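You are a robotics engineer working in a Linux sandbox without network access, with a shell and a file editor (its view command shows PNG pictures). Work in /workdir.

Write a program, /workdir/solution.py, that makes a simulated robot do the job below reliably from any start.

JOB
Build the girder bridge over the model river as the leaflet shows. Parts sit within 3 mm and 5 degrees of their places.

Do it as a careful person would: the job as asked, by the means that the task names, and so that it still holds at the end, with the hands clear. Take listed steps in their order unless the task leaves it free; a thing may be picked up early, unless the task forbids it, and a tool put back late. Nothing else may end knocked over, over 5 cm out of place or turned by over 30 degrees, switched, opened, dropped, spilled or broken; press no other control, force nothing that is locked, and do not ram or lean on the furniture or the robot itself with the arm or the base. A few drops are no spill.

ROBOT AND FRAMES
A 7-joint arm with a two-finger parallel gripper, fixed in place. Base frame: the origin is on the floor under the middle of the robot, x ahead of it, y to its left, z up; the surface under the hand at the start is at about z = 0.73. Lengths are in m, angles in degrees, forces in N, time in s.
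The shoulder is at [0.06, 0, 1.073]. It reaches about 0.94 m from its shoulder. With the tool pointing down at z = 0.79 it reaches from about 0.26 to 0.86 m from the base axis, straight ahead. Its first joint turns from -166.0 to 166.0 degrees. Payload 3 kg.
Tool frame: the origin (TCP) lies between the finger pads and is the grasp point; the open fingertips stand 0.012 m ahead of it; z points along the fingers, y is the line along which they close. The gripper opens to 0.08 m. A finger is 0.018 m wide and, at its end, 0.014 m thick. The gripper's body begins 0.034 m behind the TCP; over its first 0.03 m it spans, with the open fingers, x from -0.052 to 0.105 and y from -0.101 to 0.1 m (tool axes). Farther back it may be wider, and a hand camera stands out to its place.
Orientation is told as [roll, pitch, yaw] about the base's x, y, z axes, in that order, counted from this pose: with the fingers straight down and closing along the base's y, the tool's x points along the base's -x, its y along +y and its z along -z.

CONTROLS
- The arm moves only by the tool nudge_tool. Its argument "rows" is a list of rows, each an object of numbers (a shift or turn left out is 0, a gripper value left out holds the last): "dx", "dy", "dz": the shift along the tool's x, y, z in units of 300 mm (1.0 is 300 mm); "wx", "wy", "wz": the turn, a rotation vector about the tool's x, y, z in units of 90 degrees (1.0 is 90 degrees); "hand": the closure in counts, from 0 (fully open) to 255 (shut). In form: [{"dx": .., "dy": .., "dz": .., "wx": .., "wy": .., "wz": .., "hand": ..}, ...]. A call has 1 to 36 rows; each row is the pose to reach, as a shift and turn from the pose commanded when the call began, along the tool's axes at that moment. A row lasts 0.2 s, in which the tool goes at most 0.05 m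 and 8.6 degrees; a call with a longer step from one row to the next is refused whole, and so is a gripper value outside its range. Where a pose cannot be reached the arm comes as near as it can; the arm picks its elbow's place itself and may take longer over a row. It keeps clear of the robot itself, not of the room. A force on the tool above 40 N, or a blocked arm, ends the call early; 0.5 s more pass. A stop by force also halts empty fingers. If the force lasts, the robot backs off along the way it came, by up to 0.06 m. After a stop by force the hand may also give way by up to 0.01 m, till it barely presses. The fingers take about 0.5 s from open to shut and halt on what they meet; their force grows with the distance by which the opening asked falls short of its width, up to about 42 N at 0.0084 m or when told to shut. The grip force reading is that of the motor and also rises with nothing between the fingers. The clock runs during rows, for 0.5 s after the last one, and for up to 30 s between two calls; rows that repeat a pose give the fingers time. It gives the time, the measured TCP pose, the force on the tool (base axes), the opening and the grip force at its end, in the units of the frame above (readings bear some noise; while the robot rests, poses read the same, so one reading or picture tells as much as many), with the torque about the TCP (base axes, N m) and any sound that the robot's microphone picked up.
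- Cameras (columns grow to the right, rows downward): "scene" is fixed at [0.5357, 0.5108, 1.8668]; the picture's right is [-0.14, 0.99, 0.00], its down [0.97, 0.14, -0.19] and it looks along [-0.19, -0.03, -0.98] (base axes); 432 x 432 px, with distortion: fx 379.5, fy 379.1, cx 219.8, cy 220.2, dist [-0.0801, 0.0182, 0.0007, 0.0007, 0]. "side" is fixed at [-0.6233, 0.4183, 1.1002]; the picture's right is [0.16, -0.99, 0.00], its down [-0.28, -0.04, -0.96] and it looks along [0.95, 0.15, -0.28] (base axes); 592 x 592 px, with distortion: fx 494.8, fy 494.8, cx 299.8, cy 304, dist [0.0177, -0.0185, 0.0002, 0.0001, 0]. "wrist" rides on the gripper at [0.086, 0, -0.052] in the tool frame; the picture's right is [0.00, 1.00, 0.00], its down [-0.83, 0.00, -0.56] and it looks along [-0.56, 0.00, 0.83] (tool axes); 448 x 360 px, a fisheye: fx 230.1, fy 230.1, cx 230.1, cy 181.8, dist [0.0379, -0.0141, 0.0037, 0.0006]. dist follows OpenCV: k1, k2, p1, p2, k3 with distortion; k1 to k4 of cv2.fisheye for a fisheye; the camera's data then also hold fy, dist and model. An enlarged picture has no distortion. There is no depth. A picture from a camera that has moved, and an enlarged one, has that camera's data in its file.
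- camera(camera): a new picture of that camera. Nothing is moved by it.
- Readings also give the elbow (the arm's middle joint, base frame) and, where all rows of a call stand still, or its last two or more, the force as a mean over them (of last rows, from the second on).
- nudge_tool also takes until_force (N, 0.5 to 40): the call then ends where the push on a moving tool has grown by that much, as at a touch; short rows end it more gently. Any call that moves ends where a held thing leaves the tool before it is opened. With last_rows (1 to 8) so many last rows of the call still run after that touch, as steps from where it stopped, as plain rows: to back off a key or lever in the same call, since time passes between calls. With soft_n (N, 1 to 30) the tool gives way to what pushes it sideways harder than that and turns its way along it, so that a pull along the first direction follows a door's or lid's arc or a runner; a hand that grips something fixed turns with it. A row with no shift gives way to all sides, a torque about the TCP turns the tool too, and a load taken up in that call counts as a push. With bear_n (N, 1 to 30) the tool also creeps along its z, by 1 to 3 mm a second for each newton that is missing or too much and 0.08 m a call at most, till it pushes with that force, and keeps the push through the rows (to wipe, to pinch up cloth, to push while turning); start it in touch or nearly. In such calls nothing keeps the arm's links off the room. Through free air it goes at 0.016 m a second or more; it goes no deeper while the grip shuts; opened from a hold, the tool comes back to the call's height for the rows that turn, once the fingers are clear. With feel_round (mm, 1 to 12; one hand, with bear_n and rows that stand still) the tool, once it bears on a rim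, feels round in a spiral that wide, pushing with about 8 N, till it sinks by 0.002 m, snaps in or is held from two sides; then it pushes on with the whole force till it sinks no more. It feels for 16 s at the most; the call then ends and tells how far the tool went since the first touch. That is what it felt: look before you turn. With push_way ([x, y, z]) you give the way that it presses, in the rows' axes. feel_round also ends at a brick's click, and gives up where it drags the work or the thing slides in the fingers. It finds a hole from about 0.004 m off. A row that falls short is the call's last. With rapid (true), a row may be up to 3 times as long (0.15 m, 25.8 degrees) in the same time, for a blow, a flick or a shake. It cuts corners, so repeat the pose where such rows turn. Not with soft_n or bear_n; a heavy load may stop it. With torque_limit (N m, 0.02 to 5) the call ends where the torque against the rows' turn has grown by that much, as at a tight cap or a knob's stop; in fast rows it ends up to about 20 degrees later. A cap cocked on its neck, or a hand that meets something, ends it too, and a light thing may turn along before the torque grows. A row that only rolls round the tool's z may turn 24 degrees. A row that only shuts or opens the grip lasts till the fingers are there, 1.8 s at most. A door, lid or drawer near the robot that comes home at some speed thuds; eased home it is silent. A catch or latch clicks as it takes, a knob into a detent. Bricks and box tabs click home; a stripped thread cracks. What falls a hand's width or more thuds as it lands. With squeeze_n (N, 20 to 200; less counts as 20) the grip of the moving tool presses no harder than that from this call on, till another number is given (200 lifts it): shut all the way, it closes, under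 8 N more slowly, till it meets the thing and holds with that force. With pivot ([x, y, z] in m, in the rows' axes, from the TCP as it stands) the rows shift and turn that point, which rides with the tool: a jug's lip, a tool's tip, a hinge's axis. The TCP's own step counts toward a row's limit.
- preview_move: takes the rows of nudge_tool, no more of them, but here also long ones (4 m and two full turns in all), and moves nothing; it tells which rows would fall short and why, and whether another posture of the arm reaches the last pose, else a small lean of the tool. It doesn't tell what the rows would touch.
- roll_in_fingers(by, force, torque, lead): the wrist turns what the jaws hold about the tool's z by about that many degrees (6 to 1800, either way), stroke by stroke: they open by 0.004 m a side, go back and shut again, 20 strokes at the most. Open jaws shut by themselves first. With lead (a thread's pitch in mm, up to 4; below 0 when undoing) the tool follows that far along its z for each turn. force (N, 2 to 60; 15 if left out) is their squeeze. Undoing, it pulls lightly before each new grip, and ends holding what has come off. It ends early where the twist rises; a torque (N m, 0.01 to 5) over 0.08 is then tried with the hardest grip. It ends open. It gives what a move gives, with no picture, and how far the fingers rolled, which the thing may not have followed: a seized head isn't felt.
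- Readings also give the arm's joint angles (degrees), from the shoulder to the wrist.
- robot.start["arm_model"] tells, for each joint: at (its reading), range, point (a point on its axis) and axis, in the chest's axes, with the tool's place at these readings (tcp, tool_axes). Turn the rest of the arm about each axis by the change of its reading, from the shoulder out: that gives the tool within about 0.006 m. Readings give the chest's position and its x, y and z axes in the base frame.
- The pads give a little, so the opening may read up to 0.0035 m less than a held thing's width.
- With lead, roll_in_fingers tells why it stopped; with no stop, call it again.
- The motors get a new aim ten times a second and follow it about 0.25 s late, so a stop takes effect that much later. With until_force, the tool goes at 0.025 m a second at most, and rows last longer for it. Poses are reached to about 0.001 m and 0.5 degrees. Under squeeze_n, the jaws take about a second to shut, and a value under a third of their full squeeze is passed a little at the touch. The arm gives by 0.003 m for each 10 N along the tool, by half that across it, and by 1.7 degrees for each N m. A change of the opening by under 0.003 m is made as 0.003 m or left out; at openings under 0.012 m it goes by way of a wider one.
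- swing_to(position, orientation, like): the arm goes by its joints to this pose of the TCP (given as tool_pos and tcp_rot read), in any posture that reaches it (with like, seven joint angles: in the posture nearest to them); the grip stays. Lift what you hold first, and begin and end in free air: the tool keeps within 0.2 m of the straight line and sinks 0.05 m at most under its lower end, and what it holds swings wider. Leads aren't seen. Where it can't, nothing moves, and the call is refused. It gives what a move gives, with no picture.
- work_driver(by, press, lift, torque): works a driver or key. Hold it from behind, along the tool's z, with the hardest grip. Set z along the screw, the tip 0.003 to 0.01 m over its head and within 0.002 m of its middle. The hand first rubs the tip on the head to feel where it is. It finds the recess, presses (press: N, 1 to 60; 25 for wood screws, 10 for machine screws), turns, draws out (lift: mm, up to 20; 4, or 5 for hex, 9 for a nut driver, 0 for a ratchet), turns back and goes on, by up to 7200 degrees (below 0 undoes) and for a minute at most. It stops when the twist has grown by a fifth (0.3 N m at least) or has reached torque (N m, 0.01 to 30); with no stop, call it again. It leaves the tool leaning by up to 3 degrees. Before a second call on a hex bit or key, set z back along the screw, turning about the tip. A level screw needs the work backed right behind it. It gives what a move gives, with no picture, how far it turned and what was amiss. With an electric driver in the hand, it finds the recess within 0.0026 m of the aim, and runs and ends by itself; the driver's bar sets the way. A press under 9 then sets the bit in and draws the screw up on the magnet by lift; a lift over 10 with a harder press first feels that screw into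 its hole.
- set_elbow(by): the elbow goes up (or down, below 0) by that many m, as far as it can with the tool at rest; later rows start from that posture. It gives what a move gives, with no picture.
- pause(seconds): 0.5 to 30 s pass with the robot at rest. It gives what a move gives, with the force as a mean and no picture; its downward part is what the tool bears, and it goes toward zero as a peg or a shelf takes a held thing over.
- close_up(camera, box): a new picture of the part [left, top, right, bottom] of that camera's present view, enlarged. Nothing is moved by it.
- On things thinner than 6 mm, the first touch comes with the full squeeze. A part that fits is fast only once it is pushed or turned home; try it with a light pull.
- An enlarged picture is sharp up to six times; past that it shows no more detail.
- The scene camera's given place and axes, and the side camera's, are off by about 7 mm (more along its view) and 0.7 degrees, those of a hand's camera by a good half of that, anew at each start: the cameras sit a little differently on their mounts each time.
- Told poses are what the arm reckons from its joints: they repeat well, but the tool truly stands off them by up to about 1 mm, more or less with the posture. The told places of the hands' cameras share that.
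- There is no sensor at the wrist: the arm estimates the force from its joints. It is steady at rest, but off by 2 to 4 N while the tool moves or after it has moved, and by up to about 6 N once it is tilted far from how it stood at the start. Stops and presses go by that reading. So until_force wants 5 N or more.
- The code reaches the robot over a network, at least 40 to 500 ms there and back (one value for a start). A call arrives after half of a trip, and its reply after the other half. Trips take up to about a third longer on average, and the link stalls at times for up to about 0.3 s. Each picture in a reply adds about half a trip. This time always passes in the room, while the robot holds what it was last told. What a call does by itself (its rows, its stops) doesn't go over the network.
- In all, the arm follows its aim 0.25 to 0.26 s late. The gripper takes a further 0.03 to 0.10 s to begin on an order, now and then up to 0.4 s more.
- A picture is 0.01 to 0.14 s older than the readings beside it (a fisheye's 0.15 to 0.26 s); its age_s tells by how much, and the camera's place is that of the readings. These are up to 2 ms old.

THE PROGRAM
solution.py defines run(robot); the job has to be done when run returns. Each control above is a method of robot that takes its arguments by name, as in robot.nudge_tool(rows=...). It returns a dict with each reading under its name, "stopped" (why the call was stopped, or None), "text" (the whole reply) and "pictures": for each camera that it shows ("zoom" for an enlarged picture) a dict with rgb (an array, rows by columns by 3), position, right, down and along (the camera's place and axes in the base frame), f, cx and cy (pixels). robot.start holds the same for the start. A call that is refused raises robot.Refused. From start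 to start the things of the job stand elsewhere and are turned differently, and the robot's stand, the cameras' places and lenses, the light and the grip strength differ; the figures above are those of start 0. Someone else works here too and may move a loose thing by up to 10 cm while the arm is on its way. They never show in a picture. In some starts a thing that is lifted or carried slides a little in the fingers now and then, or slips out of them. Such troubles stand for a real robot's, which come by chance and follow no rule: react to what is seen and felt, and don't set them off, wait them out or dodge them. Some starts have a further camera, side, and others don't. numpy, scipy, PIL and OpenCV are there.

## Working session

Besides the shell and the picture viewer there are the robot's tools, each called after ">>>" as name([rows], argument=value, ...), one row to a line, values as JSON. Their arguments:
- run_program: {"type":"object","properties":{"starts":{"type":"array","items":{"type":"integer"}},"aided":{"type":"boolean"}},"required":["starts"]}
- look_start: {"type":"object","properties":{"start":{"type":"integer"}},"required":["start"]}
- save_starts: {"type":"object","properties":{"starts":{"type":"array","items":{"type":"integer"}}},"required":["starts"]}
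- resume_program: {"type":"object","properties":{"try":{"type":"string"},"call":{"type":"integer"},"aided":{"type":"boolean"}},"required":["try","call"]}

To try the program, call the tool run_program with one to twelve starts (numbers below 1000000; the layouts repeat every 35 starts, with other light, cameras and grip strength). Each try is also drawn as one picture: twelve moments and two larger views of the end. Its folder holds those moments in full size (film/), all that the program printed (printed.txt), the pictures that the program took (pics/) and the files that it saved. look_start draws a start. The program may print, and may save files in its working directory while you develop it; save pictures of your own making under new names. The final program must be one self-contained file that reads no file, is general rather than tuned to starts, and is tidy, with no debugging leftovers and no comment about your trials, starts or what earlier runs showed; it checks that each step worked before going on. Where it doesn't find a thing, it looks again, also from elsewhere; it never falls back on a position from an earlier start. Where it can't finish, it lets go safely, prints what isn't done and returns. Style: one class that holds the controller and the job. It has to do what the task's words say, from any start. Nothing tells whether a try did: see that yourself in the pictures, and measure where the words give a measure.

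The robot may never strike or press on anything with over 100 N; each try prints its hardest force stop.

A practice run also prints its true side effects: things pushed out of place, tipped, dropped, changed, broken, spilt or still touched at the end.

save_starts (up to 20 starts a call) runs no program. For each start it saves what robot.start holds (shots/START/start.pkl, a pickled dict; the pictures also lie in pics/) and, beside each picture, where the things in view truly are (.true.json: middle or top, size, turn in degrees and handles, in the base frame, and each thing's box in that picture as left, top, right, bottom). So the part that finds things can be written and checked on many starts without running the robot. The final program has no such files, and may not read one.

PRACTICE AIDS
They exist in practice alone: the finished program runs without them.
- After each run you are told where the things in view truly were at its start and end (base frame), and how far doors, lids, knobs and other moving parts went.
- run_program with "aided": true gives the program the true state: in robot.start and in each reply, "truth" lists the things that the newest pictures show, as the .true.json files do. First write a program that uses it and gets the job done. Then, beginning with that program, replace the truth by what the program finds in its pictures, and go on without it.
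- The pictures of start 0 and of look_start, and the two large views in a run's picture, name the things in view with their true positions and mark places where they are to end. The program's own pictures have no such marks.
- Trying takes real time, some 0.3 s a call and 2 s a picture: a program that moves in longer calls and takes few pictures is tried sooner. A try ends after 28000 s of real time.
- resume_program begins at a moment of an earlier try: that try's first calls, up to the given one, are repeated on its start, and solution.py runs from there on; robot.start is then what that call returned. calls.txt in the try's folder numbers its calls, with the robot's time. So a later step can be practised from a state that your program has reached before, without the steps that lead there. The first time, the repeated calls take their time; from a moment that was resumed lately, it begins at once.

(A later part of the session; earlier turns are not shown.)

>>> run_program(starts=[2020,2021,2022,2023,2024,2025,2026,2027,2028,2029,2030,2031], aided=false)

```text
start 2020: the program ran to its end; ended at 6323 s after 1742 calls; force stops 0; side effects: none; picture: runs/051_start2020/film.png
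truly, at the start (base frame, m): river base middle [0.432, 0.451, 0.742], turned 27.0 degrees; stone pier middle [0.26, 0.614, 0.765], turned 111.0 degrees; pier cap middle [0.051, 0.628, 0.746], turned 142.0 degrees; plate girder middle [0.261, 0.749, 0.757], turned -40.0 degrees; cross beam middle [0.128, 0.555, 0.748], turned 130.0 degrees; cross beam middle [0.17, 0.67, 0.748], turned -168.0 degrees; bridge railing middle [0.234, 0.717, 0.758], turned -40.0 degrees; stone pier middle [0.634, 0.076, 0.765], turned 44.0 degrees; pier cap middle [0.541, 0.132, 0.746], turned 101.0 degrees; plate girder middle [0.708, 0.328, 0.757], turned -47.0 degrees; cross beam middle [0.489, 0.2, 0.748], turned 114.0 degrees; cross beam middle [0.673, 0.116, 0.747], turned -128.0 degrees; bridge railing middle [0.677, 0.299, 0.758], turned -47.0 degrees; track deck middle [0.63, 0.255, 0.747], turned -47.0 degrees; bridge parts board middle [0.187, 0.66, 0.743], turned -40.0 degrees; bridge deck board middle [0.623, 0.249, 0.743], turned -47.0 degrees
truly, at the end (base frame, m): river base middle [0.432, 0.451, 0.742], turned 27.0 degrees; stone pier middle [0.356, 0.413, 0.773], turned -153.0 degrees; pier cap middle [0.508, 0.489, 0.8], turned -153.0 degrees; plate girder middle [0.419, 0.477, 0.815], turned 27.0 degrees; cross beam middle [0.404, 0.436, 0.831], turned 27.0 degrees; cross beam middle [0.518, 0.494, 0.831], turned -153.0 degrees; bridge railing middle [0.234, 0.717, 0.758], turned -40.0 degrees; stone pier middle [0.508, 0.489, 0.773], turned 27.0 degrees; pier cap middle [0.356, 0.412, 0.8], turned -153.0 degrees; plate girder middle [0.446, 0.424, 0.815], turned -153.0 degrees; cross beam middle [0.346, 0.407, 0.831], turned -153.0 degrees; cross beam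 middle [0.461, 0.465, 0.831], turned -153.0 degrees; bridge railing middle [0.677, 0.299, 0.758], turned -47.0 degrees; track deck middle [0.498, 0.307, 0.746], turned -4.0 degrees; bridge deck board middle [0.623, 0.249, 0.743], turned -47.0 degrees
Trouble: the cap has slipped from the fingers.
Trouble: the track has slipped from the fingers.
Trouble: no track is to be seen.
Trouble: no track is to be seen.
Trouble: no track is to be seen.
Trouble: no track is to be seen.
Trouble: no track is to be seen.
Trouble: no track is to be seen.
Trouble: no track is to be seen.
Trouble: no track is to be seen.
Trouble: no track is to be seen.
Trouble: no track is to be seen.
Trouble: no track is to be seen.
Trouble: no track is to be seen.
Trouble: no track is to be seen.
Trouble: no track is to be seen.
Trouble: no track is to be seen.
Trouble: no track is to be seen.
Trouble: no track is to be seen.
Trouble: no track is to be seen.
Trouble: no track is to be seen.
Not built in: track, railing, railing.

start 2021: the program ran to its end; ended at 748 s after 434 calls; force stops 0; side effects: none; picture: runs/051_start2021/film.png
truly, at the start (base frame, m): river base middle [0.646, 0.052, 0.742], turned -18.0 degrees; stone pier middle [0.519, 0.416, 0.765], turned 142.0 degrees; pier cap middle [0.69, 0.347, 0.746], turned -176.0 degrees; plate girder middle [0.782, 0.339, 0.757], turned -90.0 degrees; cross beam middle [0.593, 0.312, 0.748], turned 63.0 degrees; cross beam middle [0.542, 0.243, 0.748], turned -69.0 degrees; bridge railing middle [0.74, 0.339, 0.758], turned -90.0 degrees; stone pier middle [0.546, -0.342, 0.765], turned 121.0 degrees; pier cap middle [0.549, -0.26, 0.746], turned -100.0 degrees; plate girder middle [0.764, -0.269,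 0.757], turned -100.0 degrees; cross beam middle [0.523, -0.177, 0.748], turned 77.0 degrees; cross beam middle [0.515, -0.213, 0.748], turned 82.0 degrees; bridge railing middle [0.723, -0.261, 0.758], turned -100.0 degrees; track deck middle [0.659, -0.25, 0.747], turned -100.0 degrees; bridge parts board middle [0.666, 0.34, 0.743], turned -90.0 degrees
truly, at the end (base frame, m): river base middle [0.645, 0.051, 0.742], turned -17.0 degrees; stone pier middle [0.564, 0.076, 0.773], turned 162.0 degrees; pier cap middle [0.564, 0.076, 0.8], turned 163.0 degrees; plate girder middle [0.655, 0.079, 0.815], turned 162.0 degrees; cross beam middle [0.676, 0.041, 0.831], turned -18.0 degrees; cross beam middle [0.554, 0.079, 0.831], turned -18.0 degrees; bridge railing middle [0.632, 0.008, 0.85], turned 162.0 degrees; stone pier middle [0.726, 0.025, 0.773], turned 162.0 degrees; pier cap middle [0.726, 0.025, 0.8], turned -18.0 degrees; plate girder middle [0.636, 0.022, 0.815], turned 162.0 degrees; cross beam middle [0.737, 0.022, 0.831], turned 162.0 degrees; cross beam middle [0.615, 0.06, 0.831], turned 162.0 degrees; bridge railing middle [0.659, 0.093, 0.85], turned -17.0 degrees; track deck middle [0.646, 0.05, 0.838], turned -18.0 degrees; bridge leaflet middle [1.004, 0.03, 0.863], turned -89.0 degrees; bridge parts board middle [0.666, 0.34, 0.743], turned -90.0 degrees
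Trouble: the fingers met something beside the cap.
Trouble: there is no way to grip the cap.
Trouble: there is no way to grip the cap.
The bridge is built.

start 2022: the program ran to its end; ended at 886 s after 495 calls; force stops 0; side effects: none; picture: runs/051_start2022/film.png
truly, at the start (base frame, m): river base middle [0.28, 0.485, 0.742], turned 43.0 degrees; stone pier middle [0.064, 0.545, 0.765], turned -22.0 degrees; pier cap middle [-0.015, 0.644, 0.746], turned -36.0 degrees; plate girder middle [0.134, 0.8, 0.757], turned -36.0 degrees; cross beam middle [0.144, 0.645, 0.748], turned -65.0 degrees; cross beam middle [0.018, 0.759, 0.748], turned -80.0 degrees; bridge railing middle [0.11, 0.766, 0.758], turned -36.0 degrees; stone pier middle [0.537, 0.057, 0.746], turned -73.0 degrees; pier cap middle [0.435, 0.172, 0.746], turned -33.0 degrees; plate girder middle [0.595, 0.339, 0.757], turned -48.0 degrees; cross beam middle [0.413, 0.221, 0.748], turned -48.0 degrees; cross beam middle [0.378, 0.26, 0.748], turned -48.0 degrees; bridge railing middle [0.564, 0.311, 0.758], turned -48.0 degrees; track deck middle [0.515, 0.267, 0.747], turned -48.0 degrees; bridge deck board middle [0.508, 0.261, 0.743], turned -48.0 degrees
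truly, at the end (base frame, m): river base middle [0.28, 0.485, 0.742], turned 43.0 degrees; stone pier middle [0.343, 0.543, 0.773], turned 43.0 degrees; pier cap middle [0.343, 0.543, 0.8], turned -137.0 degrees; plate girder middle [0.26, 0.506, 0.815], turned -137.0 degrees; cross beam middle [0.351, 0.549, 0.831], turned 43.0 degrees; cross beam middle [0.211, 0.418, 0.831], turned -137.0 degrees; bridge railing middle [0.25, 0.517, 0.85], turned -137.0 degrees; stone pier middle [0.218, 0.427, 0.773], turned -137.0 degrees; pier cap middle [0.218, 0.427, 0.8], turned 43.0 degrees; plate girder middle [0.301, 0.462, 0.815], turned -137.0 degrees; cross beam middle [0.304, 0.506, 0.831], turned 44.0 degrees; cross beam middle [0.257, 0.462, 0.831], turned 43.0 degrees; bridge railing middle [0.312, 0.451, 0.85], turned -137.0 degrees; track deck middle [0.281, 0.484, 0.838], turned 43.0 degrees; bridge leaflet middle [0.568, 0.674, 0.863], turned -42.0 degrees; bridge parts board middle [0.066, 0.706, 0.743], turned -36.0 degrees
Trouble: the cap has slipped from the fingers.
Trouble: the cross beam is not where it was.
Trouble: the cross beam has slipped from the fingers.
The bridge is built.

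start 2023: the program ran to its end; ended at 527 s after 349 calls; force stops 0; side effects: none; picture: runs/051_start2023/film.png
truly, at the start (base frame, m): river base middle [0.436, 0.424, 0.742], turned -152.0 degrees; stone pier middle [0.084, 0.741, 0.764], turned 64.0 degrees; pier cap middle [0.107, 0.616, 0.746], turned -50.0 degrees; plate girder middle [0.29, 0.73, 0.757], turned -50.0 degrees; cross beam middle [0.241, 0.646, 0.748], turned 19.0 degrees; cross beam middle [0.162, 0.511, 0.748], turned 121.0 degrees; bridge railing middle [0.257, 0.704, 0.758], turned -50.0 degrees; stone pier middle [0.625, 0.037, 0.765], turned 138.0 degrees; pier cap middle [0.618, 0.105, 0.746], turned -44.0 degrees; plate girder middle [0.745, 0.279, 0.757], turned -44.0 degrees; cross beam middle [0.557, 0.133, 0.748], turned -61.0 degrees; cross beam middle [0.503, 0.196, 0.748], turned -1.0 degrees; bridge railing middle [0.716, 0.249, 0.758], turned -44.0 degrees; track deck middle [0.671, 0.202, 0.747], turned -44.0 degrees; bridge parts board middle [0.2, 0.656, 0.743], turned -50.0 degrees
truly, at the end (base frame, m): river base middle [0.436, 0.424, 0.742], turned -152.0 degrees; stone pier middle [0.511, 0.465, 0.773], turned 28.0 degrees; pier cap middle [0.361, 0.385, 0.8], turned -152.0 degrees; plate girder middle [0.423, 0.451, 0.815], turned -152.0 degrees; cross beam middle [0.409, 0.409, 0.831], turned 28.0 degrees; cross beam middle [0.352, 0.379, 0.831], turned -152.0 degrees; bridge railing middle [0.416, 0.464, 0.85], turned -152.0 degrees; stone pier middle [0.361, 0.385, 0.773], turned -152.0 degrees; pier cap middle [0.512, 0.464, 0.8], turned 28.0 degrees; plate girder middle [0.451, 0.398, 0.815], turned -152.0 degrees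; cross beam middle [0.465, 0.439, 0.831], turned 28.0 degrees; cross beam middle [0.522, 0.469, 0.831], turned 28.0 degrees; bridge railing middle [0.458, 0.384, 0.85], turned 28.0 degrees; track deck middle [0.437, 0.424, 0.838], turned 28.0 degrees; bridge leaflet middle [0.706, 0.683, 0.863], turned -55.0 degrees; bridge deck board middle [0.665, 0.196, 0.743], turned -44.0 degrees
The bridge is built.

start 2024: the program ran to its end; ended at 498 s after 353 calls; force stops 0; side effects: none; picture: runs/051_start2024/film.png
truly, at the start (base frame, m): river base middle [0.45, 0.462, 0.742], turned -52.0 degrees; stone pier middle [0.073, 0.683, 0.765], turned -56.0 degrees; pier cap middle [0.12, 0.535, 0.746], turned 39.0 degrees; plate girder middle [0.293, 0.723, 0.757], turned -47.0 degrees; cross beam middle [0.212, 0.632, 0.748], turned 65.0 degrees; cross beam middle [0.252, 0.525, 0.748], turned -57.0 degrees; bridge railing middle [0.263, 0.695, 0.758], turned -47.0 degrees; stone pier middle [0.673, 0.069, 0.765], turned 114.0 degrees; pier cap middle [0.609, 0.125, 0.746], turned -46.0 degrees; plate girder middle [0.741, 0.295, 0.757], turned -46.0 degrees; cross beam middle [0.523, 0.138, 0.748], turned -31.0 degrees; cross beam middle [0.602, 0.236, 0.748], turned -40.0 degrees; bridge railing middle [0.712, 0.266, 0.758], turned -46.0 degrees; track deck middle [0.734, 0.147, 0.743], turned -40.0 degrees
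truly, at the end (base frame, m): river base middle [0.45, 0.462, 0.742], turned -53.0 degrees; stone pier middle [0.398, 0.53, 0.773], turned -53.0 degrees; pier cap middle [0.398, 0.53, 0.8], turned -53.0 degrees; plate girder middle [0.473, 0.481, 0.815], turned -53.0 degrees; cross beam middle [0.43, 0.488, 0.831], turned -52.0 degrees; cross beam middle [0.391, 0.539, 0.831], turned -52.0 degrees; bridge railing middle [0.485, 0.49, 0.85], turned -52.0 degrees; stone pier middle [0.501, 0.395, 0.773], turned 127.0 degrees; pier cap middle [0.501, 0.395, 0.8], turned -53.0 degrees; plate girder middle [0.426, 0.445, 0.815], turned -52.0 degrees; cross beam middle [0.469, 0.437, 0.831], turned -52.0 degrees; cross beam middle [0.508, 0.387, 0.831], turned -52.0 degrees; bridge railing middle [0.414, 0.435, 0.85], turned -52.0 degrees; track deck middle [0.449, 0.462, 0.838], turned 128.0 degrees; bridge leaflet middle [0.701, 0.664, 0.863], turned -58.0 degrees; bridge parts board middle [0.209, 0.644, 0.743], turned -47.0 degrees
Trouble: the cap has slipped from the fingers.
The bridge is built.

start 2025: the program ran to its end; ended at 598 s after 367 calls; force stops 0; side effects: none; picture: runs/051_start2025/film.png
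truly, at the start (base frame, m): river base middle [0.319, 0.424, 0.742], turned 51.0 degrees; stone pier middle [0.018, 0.698, 0.765], turned -51.0 degrees; pier cap middle [-0.004, 0.58, 0.746], turned -160.0 degrees; plate girder middle [0.21, 0.697, 0.757], turned -51.0 degrees; cross beam middle [0.191, 0.582, 0.748], turned -123.0 degrees; cross beam middle [0.086, 0.474, 0.748], turned 72.0 degrees; bridge railing middle [0.177, 0.671, 0.758], turned -51.0 degrees; stone pier middle [0.554, 0.077, 0.765], turned -146.0 degrees; pier cap middle [0.444, 0.062, 0.746], turned -144.0 degrees; plate girder middle [0.578, 0.292, 0.757], turned -43.0 degrees; cross beam middle [0.406, 0.16, 0.748], turned -43.0 degrees; cross beam middle [0.338, 0.17, 0.748], turned -47.0 degrees; bridge railing middle [0.549, 0.262, 0.758], turned -43.0 degrees; track deck middle [0.504, 0.214, 0.747], turned -43.0 degrees; bridge deck board middle [0.498, 0.208, 0.743], turned -43.0 degrees; bridge leaflet middle [0.607, 0.573, 0.863], turned -49.0 degrees
truly, at the end (base frame, m): river base middle [0.319, 0.421, 0.742], turned 49.0 degrees; stone pier middle [0.264, 0.356, 0.773], turned -131.0 degrees; pier cap middle [0.375, 0.485, 0.8], turned -131.0 degrees; plate girder middle [0.298, 0.44, 0.815], turned -131.0 degrees; cross beam middle [0.383, 0.493, 0.831], turned -130.0 degrees; cross beam middle [0.3, 0.397, 0.831], turned 49.0 degrees; bridge railing middle [0.285, 0.449, 0.85], turned -131.0 degrees; stone pier middle [0.375, 0.485, 0.773], turned -131.0 degrees; pier cap middle [0.265, 0.356, 0.8], turned -131.0 degrees; plate girder middle [0.343, 0.401, 0.815], turned -131.0 degrees; cross beam middle [0.341, 0.445, 0.831], turned 50.0 degrees; cross beam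 middle [0.257, 0.348, 0.831], turned 50.0 degrees; bridge railing middle [0.354, 0.391, 0.85], turned -131.0 degrees; track deck middle [0.319, 0.42, 0.838], turned -131.0 degrees; bridge leaflet middle [0.607, 0.573, 0.863], turned -49.0 degrees; bridge parts board middle [0.12, 0.624, 0.743], turned -51.0 degrees
The bridge is built.

start 2026: the program ran to its end; ended at 650 s after 379 calls; force stops 0; side effects: none; picture: runs/051_start2026/film.png
truly, at the start (base frame, m): river base middle [0.466, 0.444, 0.742], turned -43.0 degrees; stone pier middle [0.145, 0.569, 0.765], turned 18.0 degrees; pier cap middle [0.281, 0.574, 0.746], turned 83.0 degrees; plate girder middle [0.3, 0.753, 0.757], turned -41.0 degrees; cross beam middle [0.208, 0.489, 0.748], turned -27.0 degrees; cross beam middle [0.14, 0.786, 0.736], turned 132.0 degrees; bridge railing middle [0.273, 0.721, 0.758], turned -41.0 degrees; stone pier middle [0.653, 0.036, 0.765], turned 57.0 degrees; pier cap middle [0.593, 0.11, 0.746], turned -47.0 degrees; plate girder middle [0.73, 0.277, 0.757], turned -47.0 degrees; cross beam middle [0.493, 0.147, 0.748], turned 39.0 degrees; cross beam middle [0.513, 0.222, 0.748], turned -162.0 degrees; bridge railing middle [0.7, 0.249, 0.758], turned -47.0 degrees; track deck middle [0.652, 0.204, 0.747], turned -47.0 degrees; bridge deck board middle [0.645, 0.198, 0.743], turned -47.0 degrees
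truly, at the end (base frame, m): river base middle [0.465, 0.442, 0.742], turned -43.0 degrees; stone pier middle [0.403, 0.5, 0.773], turned -43.0 degrees; pier cap middle [0.403, 0.501, 0.8], turned -43.0 degrees; plate girder middle [0.485, 0.465, 0.815], turned -43.0 degrees; cross beam middle [0.395, 0.509, 0.831], turned -43.0 degrees; cross beam middle [0.488, 0.421, 0.831], turned -43.0 degrees; bridge railing middle [0.496, 0.476, 0.85], turned -43.0 degrees; stone pier middle [0.527, 0.385, 0.773], turned 137.0 degrees; pier cap middle [0.527, 0.385, 0.8], turned -43.0 degrees; plate girder middle [0.444, 0.421, 0.815], turned -43.0 degrees; cross beam middle [0.442, 0.465, 0.831], turned -43.0 degrees; cross beam middle [0.535, 0.378, 0.831], turned 137.0 degrees; bridge railing middle [0.435, 0.41, 0.85], turned -43.0 degrees; track deck middle [0.464, 0.444, 0.838], turned -43.0 degrees; bridge leaflet middle [0.697, 0.643, 0.863], turned -40.0 degrees; bridge deck board middle [0.645, 0.198, 0.743], turned -47.0 degrees
The bridge is built.

start 2027: the program ran to its end; ended at 1052 s after 689 calls; force stops 0; side effects: none; picture: runs/051_start2027/film.png
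truly, at the start (base frame, m): river base middle [0.382, 0.464, 0.742], turned 54.0 degrees; stone pier middle [-0.019, 0.701, 0.764], turned -176.0 degrees; pier cap middle [0.076, 0.643, 0.746], turned -50.0 degrees; plate girder middle [0.258, 0.759, 0.757], turned -50.0 degrees; cross beam middle [0.145, 0.709, 0.748], turned 59.0 degrees; cross beam middle [0.218, 0.599, 0.748], turned 165.0 degrees; bridge railing middle [0.226, 0.732, 0.758], turned -50.0 degrees; stone pier middle [0.594, 0.135, 0.765], turned -50.0 degrees; pier cap middle [0.519, 0.164, 0.746], turned -81.0 degrees; plate girder middle [0.697, 0.347, 0.757], turned -50.0 degrees; cross beam middle [0.51, 0.237, 0.748], turned -50.0 degrees; cross beam middle [0.477, 0.277, 0.748], turned -50.0 degrees; bridge railing middle [0.664, 0.32, 0.758], turned -50.0 degrees; track deck middle [0.614, 0.279, 0.747], turned -50.0 degrees; bridge deck board middle [0.607, 0.273, 0.743], turned -50.0 degrees
truly, at the end (base frame, m): river base middle [0.382, 0.464, 0.742], turned 54.0 degrees; stone pier middle [0.432, 0.533, 0.773], turned -126.0 degrees; pier cap middle [0.433, 0.532, 0.8], turned -126.0 degrees; plate girder middle [0.358, 0.482, 0.815], turned -126.0 degrees; cross beam middle [0.401, 0.49, 0.831], turned 54.0 degrees; cross beam middle [0.44, 0.541, 0.831], turned -126.0 degrees; bridge railing middle [0.419, 0.437, 0.85], turned -127.0 degrees; stone pier middle [0.331, 0.396, 0.773], turned 53.0 degrees; pier cap middle [0.332, 0.396, 0.8], turned 54.0 degrees; plate girder middle [0.407, 0.447, 0.815], turned -126.0 degrees; cross beam middle [0.364, 0.439, 0.831], turned 54.0 degrees; cross beam middle [0.326, 0.387, 0.831], turned 54.0 degrees; bridge railing middle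 [0.478, 0.385, 0.738], turned -108.0 degrees; track deck middle [0.382, 0.463, 0.838], turned -126.0 degrees; bridge leaflet middle [0.705, 0.68, 0.863], turned -61.0 degrees; bridge parts board middle [0.17, 0.684, 0.743], turned -50.0 degrees
Trouble: the railing has slipped from the fingers.
Trouble: there is no way to grip the railing.
Trouble: the railing is not where it was.
Trouble: there is no way to grip the railing.
Trouble: there is no way to grip the railing.
Trouble: there is no way to grip the railing.
Trouble: there is no way to grip the railing.
Trouble: there is no way to grip the railing.
Trouble: there is no way to grip the railing.
Trouble: there is no way to grip the railing.
Trouble: there is no way to grip the railing.
Trouble: there is no way to grip the railing.
Trouble: there is no way to grip the railing.
Trouble: there is no way to grip the railing.
Trouble: there is no way to grip the railing.
Trouble: there is no way to grip the railing.
Trouble: there is no way to grip the railing.
Trouble: there is no way to grip the railing.
Trouble: there is no way to grip the railing.
Trouble: there is no way to grip the railing.
Trouble: there is no way to grip the railing.
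Not built in: railing.

start 2028: the program ran to its end; ended at 646 s after 413 calls; force stops 0; side effects: none; picture: runs/051_start2028/film.png
truly, at the start (base frame, m): river base middle [0.317, 0.364, 0.742], turned -150.0 degrees; stone pier middle [0.131, 0.638, 0.765], turned -147.0 degrees; pier cap middle [0.022, 0.501, 0.746], turned -39.0 degrees; plate girder middle [0.232, 0.661, 0.757], turned -54.0 degrees; cross beam middle [0.125, 0.575, 0.748], turned 35.0 degrees; cross beam middle [0.031, 0.662, 0.748], turned -59.0 degrees; bridge railing middle [0.198, 0.637, 0.758], turned -54.0 degrees; stone pier middle [0.561, -0.037, 0.765], turned 157.0 degrees; pier cap middle [0.54, 0.061, 0.746], turned -51.0 degrees; plate girder middle [0.687, 0.219, 0.757], turned -51.0 degrees; cross beam middle [0.5, 0.11, 0.748], turned -51.0 degrees; cross beam middle [0.438, 0.125, 0.748], turned 138.0 degrees; bridge railing middle [0.655, 0.193, 0.758], turned -51.0 degrees; track deck middle [0.605, 0.151, 0.747], turned -51.0 degrees; bridge deck board middle [0.598, 0.146, 0.743], turned -51.0 degrees; bridge leaflet middle [0.707, 0.536, 0.863], turned -32.0 degrees
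truly, at the end (base frame, m): river base middle [0.317, 0.364, 0.742], turned -150.0 degrees; stone pier middle [0.244, 0.322, 0.773], turned -150.0 degrees; pier cap middle [0.243, 0.322, 0.8], turned -150.0 degrees; plate girder middle [0.332, 0.339, 0.815], turned -150.0 degrees; cross beam middle [0.4, 0.412, 0.831], turned 30.0 degrees; cross beam middle [0.344, 0.381, 0.831], turned -150.0 degrees; bridge railing middle [0.295, 0.403, 0.85], turned -150.0 degrees; pier cap middle [0.391, 0.407, 0.8], turned 30.0 degrees; plate girder middle [0.302, 0.391, 0.815], turned 30.0 degrees; cross beam middle [0.289, 0.349, 0.831], turned 30.0 degrees; cross beam middle [0.234, 0.316, 0.831], turned -150.0 degrees; bridge railing middle [0.34, 0.325, 0.85], turned -150.0 degrees; track deck middle [0.317, 0.365, 0.838], turned 30.0 degrees; bridge parts board middle [0.138, 0.594, 0.743], turned -54.0 degrees; bridge leaflet middle [0.707, 0.536, 0.863], turned -32.0 degrees; bridge deck board middle [0.598, 0.146, 0.743], turned -51.0 degrees
Trouble: the pier has slipped from the fingers.
The bridge is built.

start 2029: the program ran to its end; ended at 584 s after 424 calls; force stops 0; side effects: none; picture: runs/051_start2029/film.png
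truly, at the start (base frame, m): river base middle [0.506, 0.525, 0.742], turned -40.0 degrees; stone pier middle [0.068, 0.753, 0.746], turned -46.0 degrees; pier cap middle [0.15, 0.617, 0.746], turned -60.0 degrees; plate girder middle [0.316, 0.76, 0.757], turned -47.0 degrees; cross beam middle [0.198, 0.746, 0.748], turned -165.0 degrees; cross beam middle [0.252, 0.54, 0.748], turned 26.0 degrees; bridge railing middle [0.286, 0.731, 0.758], turned -47.0 degrees; stone pier middle [0.647, 0.137, 0.765], turned 15.0 degrees; pier cap middle [0.512, 0.224, 0.746], turned -150.0 degrees; plate girder middle [0.777, 0.339, 0.757], turned -45.0 degrees; cross beam middle [0.603, 0.211, 0.748], turned -45.0 degrees; cross beam middle [0.549, 0.305, 0.74], turned -48.0 degrees; bridge railing middle [0.748, 0.31, 0.758], turned -45.0 degrees; track deck middle [0.788, 0.183, 0.743], turned 128.0 degrees; bridge deck board middle [0.696, 0.257, 0.743], turned -45.0 degrees
truly, at the end (base frame, m): river base middle [0.506, 0.525, 0.742], turned -40.0 degrees; stone pier middle [0.44, 0.58, 0.773], turned 140.0 degrees; pier cap middle [0.439, 0.58, 0.8], turned -40.0 degrees; plate girder middle [0.524, 0.548, 0.815], turned -40.0 degrees; cross beam middle [0.48, 0.545, 0.831], turned 140.0 degrees; cross beam middle [0.431, 0.586, 0.831], turned -40.0 degrees; bridge railing middle [0.534, 0.558, 0.85], turned -40.0 degrees; stone pier middle [0.571, 0.471, 0.773], turned -40.0 degrees; pier cap middle [0.57, 0.471, 0.8], turned 140.0 degrees; plate girder middle [0.486, 0.502, 0.815], turned -40.0 degrees; cross beam middle [0.529, 0.504, 0.831], turned -40.0 degrees; cross beam middle [0.578, 0.463, 0.831], turned -40.0 degrees; bridge railing middle [0.476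, 0.49, 0.85], turned -40.0 degrees; track deck middle [0.505, 0.524, 0.838], turned 140.0 degrees; bridge parts board middle [0.232, 0.68, 0.743], turned -47.0 degrees; bridge leaflet middle [0.752, 0.703, 0.863], turned -32.0 degrees
Trouble: the railing has slipped from the fingers.
Trouble: the railing has slipped from the fingers.
The bridge is built.

start 2030: the program ran to its end; ended at 601 s after 419 calls; force stops 0; side effects: none; picture: runs/051_start2030/film.png
truly, at the start (base frame, m): river base middle [0.358, 0.445, 0.742], turned 37.0 degrees; stone pier middle [0.019, 0.767, 0.765], turned -54.0 degrees; pier cap middle [0.136, 0.681, 0.746], turned -162.0 degrees; plate girder middle [0.126, 0.832, 0.757], turned -40.0 degrees; cross beam middle [-0.055, 0.657, 0.748], turned -64.0 degrees; cross beam middle [0.06, 0.56, 0.748], turned -31.0 degrees; bridge railing middle [0.099, 0.8, 0.758], turned -40.0 degrees; stone pier middle [0.594, 0.088, 0.746], turned 146.0 degrees; pier cap middle [0.487, 0.171, 0.746], turned -44.0 degrees; plate girder middle [0.615, 0.345, 0.757], turned -44.0 degrees; cross beam middle [0.442, 0.215, 0.748], turned -44.0 degrees; cross beam middle [0.365, 0.215, 0.748], turned -60.0 degrees; bridge railing middle [0.586, 0.315, 0.758], turned -44.0 degrees; track deck middle [0.54, 0.268, 0.747], turned -44.0 degrees; bridge deck board middle [0.534, 0.262, 0.743], turned -44.0 degrees
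truly, at the end (base frame, m): river base middle [0.358, 0.445, 0.742], turned 37.0 degrees; stone pier middle [0.29, 0.394, 0.773], turned -143.0 degrees; pier cap middle [0.426, 0.495, 0.8], turned -144.0 degrees; plate girder middle [0.341, 0.469, 0.815], turned -143.0 degrees; cross beam middle [0.385, 0.464, 0.831], turned -143.0 degrees; cross beam middle [0.333, 0.425, 0.831], turned -143.0 degrees; bridge railing middle [0.332, 0.479, 0.85], turned -144.0 degrees; stone pier middle [0.426, 0.495, 0.773], turned 37.0 degrees; pier cap middle [0.29, 0.394, 0.8], turned 37.0 degrees; plate girder middle [0.377, 0.421, 0.815], turned -143.0 degrees; cross beam middle [0.436, 0.501, 0.831], turned 37.0 degrees; cross beam middle [0.282, 0.387, 0.831], turned 37.0 degrees; bridge railing middle [0.386, 0.409, 0.85], turned -144.0 degrees; track deck middle [0.359, 0.444, 0.838], turned -143.0 degrees; bridge deck board middle [0.535, 0.262, 0.743], turned -44.0 degrees; bridge leaflet middle [0.643, 0.626, 0.863], turned -33.0 degrees
Trouble: the pier is not where it was.
The bridge is built.

start 2031: the program ran to its end; ended at 502 s after 356 calls; force stops 0; side effects: none; picture: runs/051_start2031/film.png
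truly, at the start (base frame, m): river base middle [0.442, 0.447, 0.742], turned -138.0 degrees; stone pier middle [0.218, 0.664, 0.765], turned 135.0 degrees; pier cap middle [0.141, 0.592, 0.746], turned -46.0 degrees; plate girder middle [0.315, 0.72, 0.757], turned -46.0 degrees; cross beam middle [0.155, 0.746, 0.747], turned 24.0 degrees; cross beam middle [0.248, 0.527, 0.748], turned -19.0 degrees; bridge railing middle [0.285, 0.691, 0.758], turned -46.0 degrees; stone pier middle [0.631, 0.039, 0.765], turned 170.0 degrees; pier cap middle [0.609, 0.128, 0.746], turned -48.0 degrees; plate girder middle [0.749, 0.292, 0.757], turned -48.0 degrees; cross beam middle [0.528, 0.252, 0.748], turned -171.0 degrees; cross beam middle [0.457, 0.215, 0.746], turned -105.0 degrees; bridge railing middle [0.718, 0.264, 0.758], turned -48.0 degrees; track deck middle [0.669, 0.221, 0.747], turned -48.0 degrees
truly, at the end (base frame, m): river base middle [0.442, 0.447, 0.742], turned -138.0 degrees; stone pier middle [0.379, 0.391, 0.773], turned -138.0 degrees; pier cap middle [0.379, 0.391, 0.8], turned -139.0 degrees; plate girder middle [0.423, 0.469, 0.815], turned -139.0 degrees; cross beam middle [0.467, 0.468, 0.831], turned 42.0 degrees; cross beam middle [0.371, 0.384, 0.831], turned 42.0 degrees; bridge railing middle [0.413, 0.48, 0.85], turned -138.0 degrees; stone pier middle [0.505, 0.503, 0.773], turned -139.0 degrees; pier cap middle [0.506, 0.503, 0.8], turned 41.0 degrees; plate girder middle [0.463, 0.425, 0.815], turned -139.0 degrees; cross beam middle [0.515, 0.51, 0.831], turned -138.0 degrees; cross beam middle [0.419, 0.426, 0.831], turned -138.0 degrees; bridge railing middle [0.473, 0.413, 0.85], turned -139.0 degrees; track deck middle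 [0.443, 0.447, 0.838], turned -139.0 degrees; bridge leaflet middle [0.689, 0.663, 0.863], turned -46.0 degrees; bridge parts board middle [0.232, 0.64, 0.743], turned -46.0 degrees
The bridge is built.
```

```bash
cd /workdir; ls runs/051_start2020/pics | wc -l; ls runs/051_start2020/pics | sed -n 1,6p;  ls runs/051_start2020/film; cat dev/footer.py; cat dev/resume.py; cat dev/m.py; cat dev/vis.py
```

```text
1056
000_scene.json
000_scene.png
000_side.json
000_side.png
000_wrist.json
000_wrist.png
00_0s.png
01_97s.png
02_250s.png
03_485s.png
04_1008s.png
05_1406s.png
06_2194s.png
07_2996s.png
08_3741s.png
09_4381s.png
10_5438s.png
11_6323s.png


# ======== development logging ========
import pickle as _pk, time as _tm, sys as _sys, traceback as _tb
np.set_printoptions(suppress=True, linewidth=200, formatter={'float': lambda v: f'{v:.1f}'.replace('-0.0', '0.0').removesuffix('.0')})
_LOG = open('log.txt', 'w', buffering=1); _PICS = []; _FITS = []; _T0 = _tm.time()
def _say(*a): print(f'[{_tm.time()-_T0:5.0f}]', *a, file=_LOG)
_mv = make_view
def make_view(picture, *a):
    v = _mv(picture, *a); v.id = len(_PICS) - 1; return v
def _ps(p):
    e = Rotation.from_matrix(p[:3, :3]).as_euler('xyz', degrees=True); return f'{p[:3,3].round(1)}{e.round(1)}'
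class _Proxy:
    def __init__(s, r): s._r = r; s.start = r.start; s.Refused = r.Refused; s.n = 0; s.b = None
    def __getattr__(s, name):
        f = getattr(s._r, name)
        def call(**kw):
            r = f(**kw); s.n += 1
            if name == 'close_up':
                b = s.b
                _PICS.append(dict(pic=dict(r['pictures']['zoom'], rgb=cv2.imencode('.png', r['pictures']['zoom']['rgb'])[1]), call=s.n, truth=r.get('truth'), tool=camera_of(r['pictures']['zoom']) @ inv(b.camera_on_hand), width=b.opening, mount=b.mount.copy(), where=_sys._getframe(2).f_code.co_name, t=_tm.time()-_T0))
                _say(f'  #{s.n} pic {len(_PICS)-1} creep', step_of(inv(b.tool) @ _PICS[-1]['tool']) if kw['camera'] == 'wrist' else '')
            elif name == 'preview_move':
                if r.get('would fall short'): _say(f'  #{s.n} preview', r['text'][:300].replace('\n', ' '))
            else:
                M = frame(np.multiply(r['tool_pos'], 1000), Rotation.from_euler('xyz', r['tcp_rot'], degrees=True).as_matrix() @ TOOL_DOWN)
                if 'rows' not in kw: s.C = M
                else: s.C = s.C @ pose_of(np.array([kw['rows'][-1].get(k, 0) for k in ('dx', 'dy', 'dz', 'wx', 'wy', 'wz')]) * ([300] * 3 + [90] * 3))
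                e = step_of(inv(s.C) @ M)
                if r['stopped']: s.C = M
                _say(f"  #{s.n} {name[:5]} {len(kw.get('rows', []))} {[k[:5] for k in kw if k != 'rows']} t={r['t']}", M[:3, 3].round(1), r['tcp_rot'], 'e', e.round(1), 'F', np.round(r['wrist_force']), 'w', round(r['width'] * 1000, 1), 'q', np.round(r['joint angles'][1:]), (r['stopped'] or '')[:70])
            return r
        return call
def _state(b):
    return dict(base=None if b.base is None else b.base.copy(), boards=[p.copy() for p in b.boards], loose=[(p.shape.name, p.pose.copy()) for p in b.loose], built=[(s.shape.name, s.place) for s in b.built],
                held=b.held and (b.held.shape.name, b.held.pose.copy()), tool=b.tool.copy(), mount=b.mount.copy(), room=[(getattr(s, 'name', 'wall'), p) for s, p in b.room_things[1:]])
_fit = fit
def fit(shape, pose, views, *a, **k):
    r = _fit(shape, pose, views, *a, **k)
    _FITS.append((views[-1].id, shape.name, r.pose, r.match, r.count, r.support, pose)); return r
_BEST = [None]; _bf = best_fit; _fh = fit_held
def fit_held(shape, hold, tool, views, *a):
    r = _fh(shape, hold, tool, views, *a); _BEST[0] = (0, shape.name, r.pose, r.match, r.count, r.support, tool @ hold); return r
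def best_fit(shape, starts, *a, **k):
    r = _bf(shape, starts, *a, **k); _BEST[0] = (0, shape.name, r.pose, r.match, r.count, r.merit, starts[0]); _BEST.append(_BEST[0]); return r
def _wrap(name):
    f = getattr(BridgeBuilder, name)
    def g(b, *a, **k):
        before = [(p.shape.name, p.pose) for p in b.loose]; n = len(_FITS); held = b.held and b.held.pose.copy(); base = None if b.base is None else b.base.copy()
        if name in ('search', 'set_down', 'recover', 'rescan', 'untangle'): _say('==', name, len(b.built))
        del _BEST[1:]
        if name == 'advance': _say('== complete', b.pending[0].shape.name, len(b.built))
        try:
            r = f(b, *a, **k)
        except Exception as e:
            if not getattr(e, 'seen', 0): e.seen = 1; _say('!!', name, e, [round(float(x[3]), 2) for x in _FITS[n:]][:8])
            raise
        finally:
            if _PICS and name in ('locate', 'check_base', 'check_hold', 'misfit', 'survey_board', 'calibrate', 'take_stock'): _PICS[-1]['state'] = _state(b)
        F = _FITS[n:]
        if name == 'advance': _FITS.clear()
        pass; best = _BEST[0] if F else None
        if name == 'check_hold': _say('  hold', step_of(b.held.pose @ inv(held)), f'm={best[3]:.2f}/{best[5]:.2f} n={best[4]}')
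        if name == 'check_base': _say('  base', step_of(inv(base) @ b.base), f'm={max(x[3] for x in F):.2f}')
        if name in ('locate', 'misfit') and best:
            for best in _BEST[1:]: _say(' ', name, best[1], round(float(r), 2), step_of(inv(best[6]) @ best[2]), _ps(best[2]), f'm={best[3]:.2f}/{best[5]:.2f} n={best[4]}')
        if name == 'plan_for' and r: _say('  plan', f'{r.cost:.2f}', 'grasp', _ps(r.grasp), 'open', r.opening, 'direct' if r.step else 'clear' if r.rough else 'berth')
        if name == 'calibrate': _say('  mount', step_of(b.mount), _ps(b.base), f'm={F[-1][3]:.2f}')
        if name in ('survey', 'rescan'):
            for p in b.loose:
                if name == 'survey' or not any(n == p.shape.name and gap(q, p.pose)[0] < 4 for n, q in before): _say('  loose', p.shape.name, _ps(p.pose), round(getattr(p, 'score', 0), 2))
            if name == 'rescan':
                for t in _PICS[-1]['truth'] or []:
                    key = t['name'].split()[-1]
                    if key in ('pier', 'cap', 'girder', 'beam', 'railing', 'deck') and not any(np.linalg.norm(apply(q, s.middle) - np.multiply(t['centre'], 1000)) < 5 for s, q in b.things()): _say('  ?? UNKNOWN', key, t['centre'], t['yaw'], t['tilt'])
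            for s, p in (b.room_things[1:] + [(BOARD, p) for p in b.boards]) * (name == 'survey'): _say('  fixed', getattr(s, 'name', 'wall'), _ps(p))
        return r
    setattr(BridgeBuilder, name, g)
for _n in ('untangle', 'advance', 'search', 'rescan', 'set_down', 'recover', 'check_hold', 'check_base', 'locate', 'misfit', 'plan_for', 'calibrate', 'survey', 'survey_board', 'take_stock', 'approach', 'pick', 'build_in', 'go'): _wrap(_n)
def run(robot):
    p = _Proxy(robot); b = p.b = BridgeBuilder(p); p.C = b.tool.copy()
    try:
        _DEV(b) if '_DEV' in globals() else b.run()
    except Exception:
        _say(_tb.format_exc()); print(_tb.format_exc()[-200:])
    finally:
        _pk.dump((_PICS, []), open('log.pkl', 'wb')); _say('end')
_rec = BridgeBuilder.recover; _NREC = {}
def _recover(b, **k):
    n = len(b.built); _NREC[n] = _NREC.get(n, 0) + 1
    if _NREC[n] > 8: raise KeyError('dev abort: too many troubles on one step')
    return _rec(b, **k)
BridgeBuilder.recover = _recover
_lg = BridgeBuilder.let_go
def _let_go(b):
    held = b.held; pose = b.tool @ held.pose; _lg(b)
    if slender(held.shape) and abs(pose[2, 0]) > 0.9 and _PICS[-1]['truth']:
        b.photograph(NEAR)
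        _say('  STOOD?', held.shape.name, f'believed tilt {np.degrees(np.arcsin(pose[2, 1])):.1f}', apply(pose, held.shape.middle), [(t['centre'], t['tilt']) for t in _PICS[-1]['truth'] if held.shape.name in t['name']])
BridgeBuilder.let_go = _let_go
_ft = BridgeBuilder.footing
def _footing(b, views):
    r = _ft(b, views); _say('  footing deck', r[1].round(1), 'base', step_of(inv(b.base) @ r[0]), 'railing', (inv(r[0]) @ b.tool @ b.held.pose)[:3, 3] if b.held else ''); return r
BridgeBuilder.footing = _footing
"""resume.py RUN PIC : writes dev/res.py, a harness that goes on from the state logged at that picture"""
import sys,pickle,base64,json,numpy as np
run,i=sys.argv[1],int(sys.argv[2]); P=pickle.load(open(f'/workdir/runs/{run}/log.pkl','rb'))[0]
st=P[i]['state']; s=pickle.load(open(f'/workdir/shots/{run.split("start")[1]}/start.pkl','rb'))
s={k:v for k,v in s.items() if k not in('truth','text')}
s['pictures']={k:dict(v,rgb=v['rgb'].shape) for k,v in s['pictures'].items()}
print('call',P[i]['call'],P[i]['where'],'built',len(st['built']))
open('/workdir/dev/res.py','w').write(f'''
import base64 as _b64
_ST, _START = _pk.loads(_b64.b64decode({base64.b64encode(pickle.dumps((st,s)))!r}))
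for _p in _START['pictures'].values(): _p['rgb'] = np.zeros(_p['rgb'], 'u1')
def run(robot):
    p = _Proxy(robot); p.start = _START; b = p.b = BridgeBuilder(p); b.note(robot.start); p.C = b.tool.copy(); st = _ST
    SH = {{s.name: s for s in (BASE, PIER, CAP, GIRDER, BEAM, TRACK, RAILING, BOARD, LEAFLET)}}; SH['wall'] = WALL
    b.base = st['base']; b.boards = st['boards']; b.mount = st['mount']; b.focus = b.tool
    b.loose = [Record(shape=SH[n], pose=q, score=.6, merit=.2) for n, q in st['loose']]
    b.built = [s for s in STEPS if any(n == s.shape.name and np.allclose(q, s.place) for n, q in st['built'])]
    b.pending = [s for s in STEPS if not any(s is t for t in b.built)]
    b.room_things += [(SH[n], q) for n, q in st['room']]
    b.survey = lambda: None
    goal = len(b.built) + {int(sys.argv[3]) if sys.argv[3:] else 99}; adv = b.advance
    def advance(**k):
        if len(b.built) >= goal: raise KeyError('dev: far enough')
        return adv(**k)
    b.advance = advance
    try: b.run()
    except Exception: _say(_tb.format_exc()); print(_tb.format_exc()[-100:])
    finally: _pk.dump((_PICS, []), open('log.pkl', 'wb')); _say('end')
''')
import sys,cv2,numpy as np
# usage: m.py out cols scale files...
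out=sys.argv[1]; cols=int(sys.argv[2]); sc=float(sys.argv[3]); fs=sys.argv[4:]
ims=[cv2.imread(f) for f in fs]
ims=[cv2.resize(i,None,fx=sc,fy=sc,interpolation=cv2.INTER_CUBIC if sc>1 else cv2.INTER_AREA) for i in ims]
H=max(i.shape[0] for i in ims); W=max(i.shape[1] for i in ims)
rows=(len(ims)+cols-1)//cols
M=np.zeros((rows*H,cols*W,3),np.uint8)
for k,i in enumerate(ims):
    r,c=divmod(k,cols); M[r*H:r*H+i.shape[0],c*W:c*W+i.shape[1]]=i
    cv2.putText(M,fs[k].split('/')[-1][:-4],(c*W+3,r*H+14),0,0.45,(0,255,255),1)
cv2.imwrite(out,M)
import sys,pickle,cv2,numpy as np,time,glob
def load(*parts):
    g={}
    exec(compile(''.join(open(f).read() for f in sorted(glob.glob('/workdir/src/*.py')) if not parts or f.split('/')[-1][0] in parts),'bridge','exec'),g)
    mv=g['make_view']
    def make_view(pic,*a): v=mv(pic,*a); v.rgb=pic['rgb']; return v
    g['make_view']=make_view; np.set_printoptions(suppress=True,linewidth=200,precision=2); return g
def draw(G,view,things,scale=2,others=(),gam=1.0):
    im=cv2.resize((255*(view.rgb/255.)**gam).astype(np.uint8)[:,:,::-1],None,fx=scale,fy=scale,interpolation=cv2.INTER_CUBIC)
    for t in things:
        shape,pose=t[:2]; col=t[3] if len(t)>3 else (0,255,0)
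        idx=G['visible_edges'](view,shape,pose,others)
        uv=(G['project'](view,G['apply'](pose,shape.points[idx]))[0]+.5)*scale-.5
        for u in uv: cv2.circle(im,(int(round(u[0]*8)),int(round(u[1]*8))),6,col,-1,cv2.LINE_AA,3)
        if len(t)>2 and len(uv): cv2.putText(im,t[2],tuple(int(v) for v in uv.mean(0)),0,.45,(255,0,255),1,cv2.LINE_AA)
    return im
def tile(ims,cols,out):
    H=max(i.shape[0] for i in ims); W=max(i.shape[1] for i in ims); M=np.zeros(((len(ims)+cols-1)//cols*H,cols*W,3),np.uint8)
    for k,i in enumerate(ims): r,c=divmod(k,cols); M[r*H:r*H+i.shape[0],c*W:c*W+i.shape[1]]=i
    cv2.imwrite(out,M)
```

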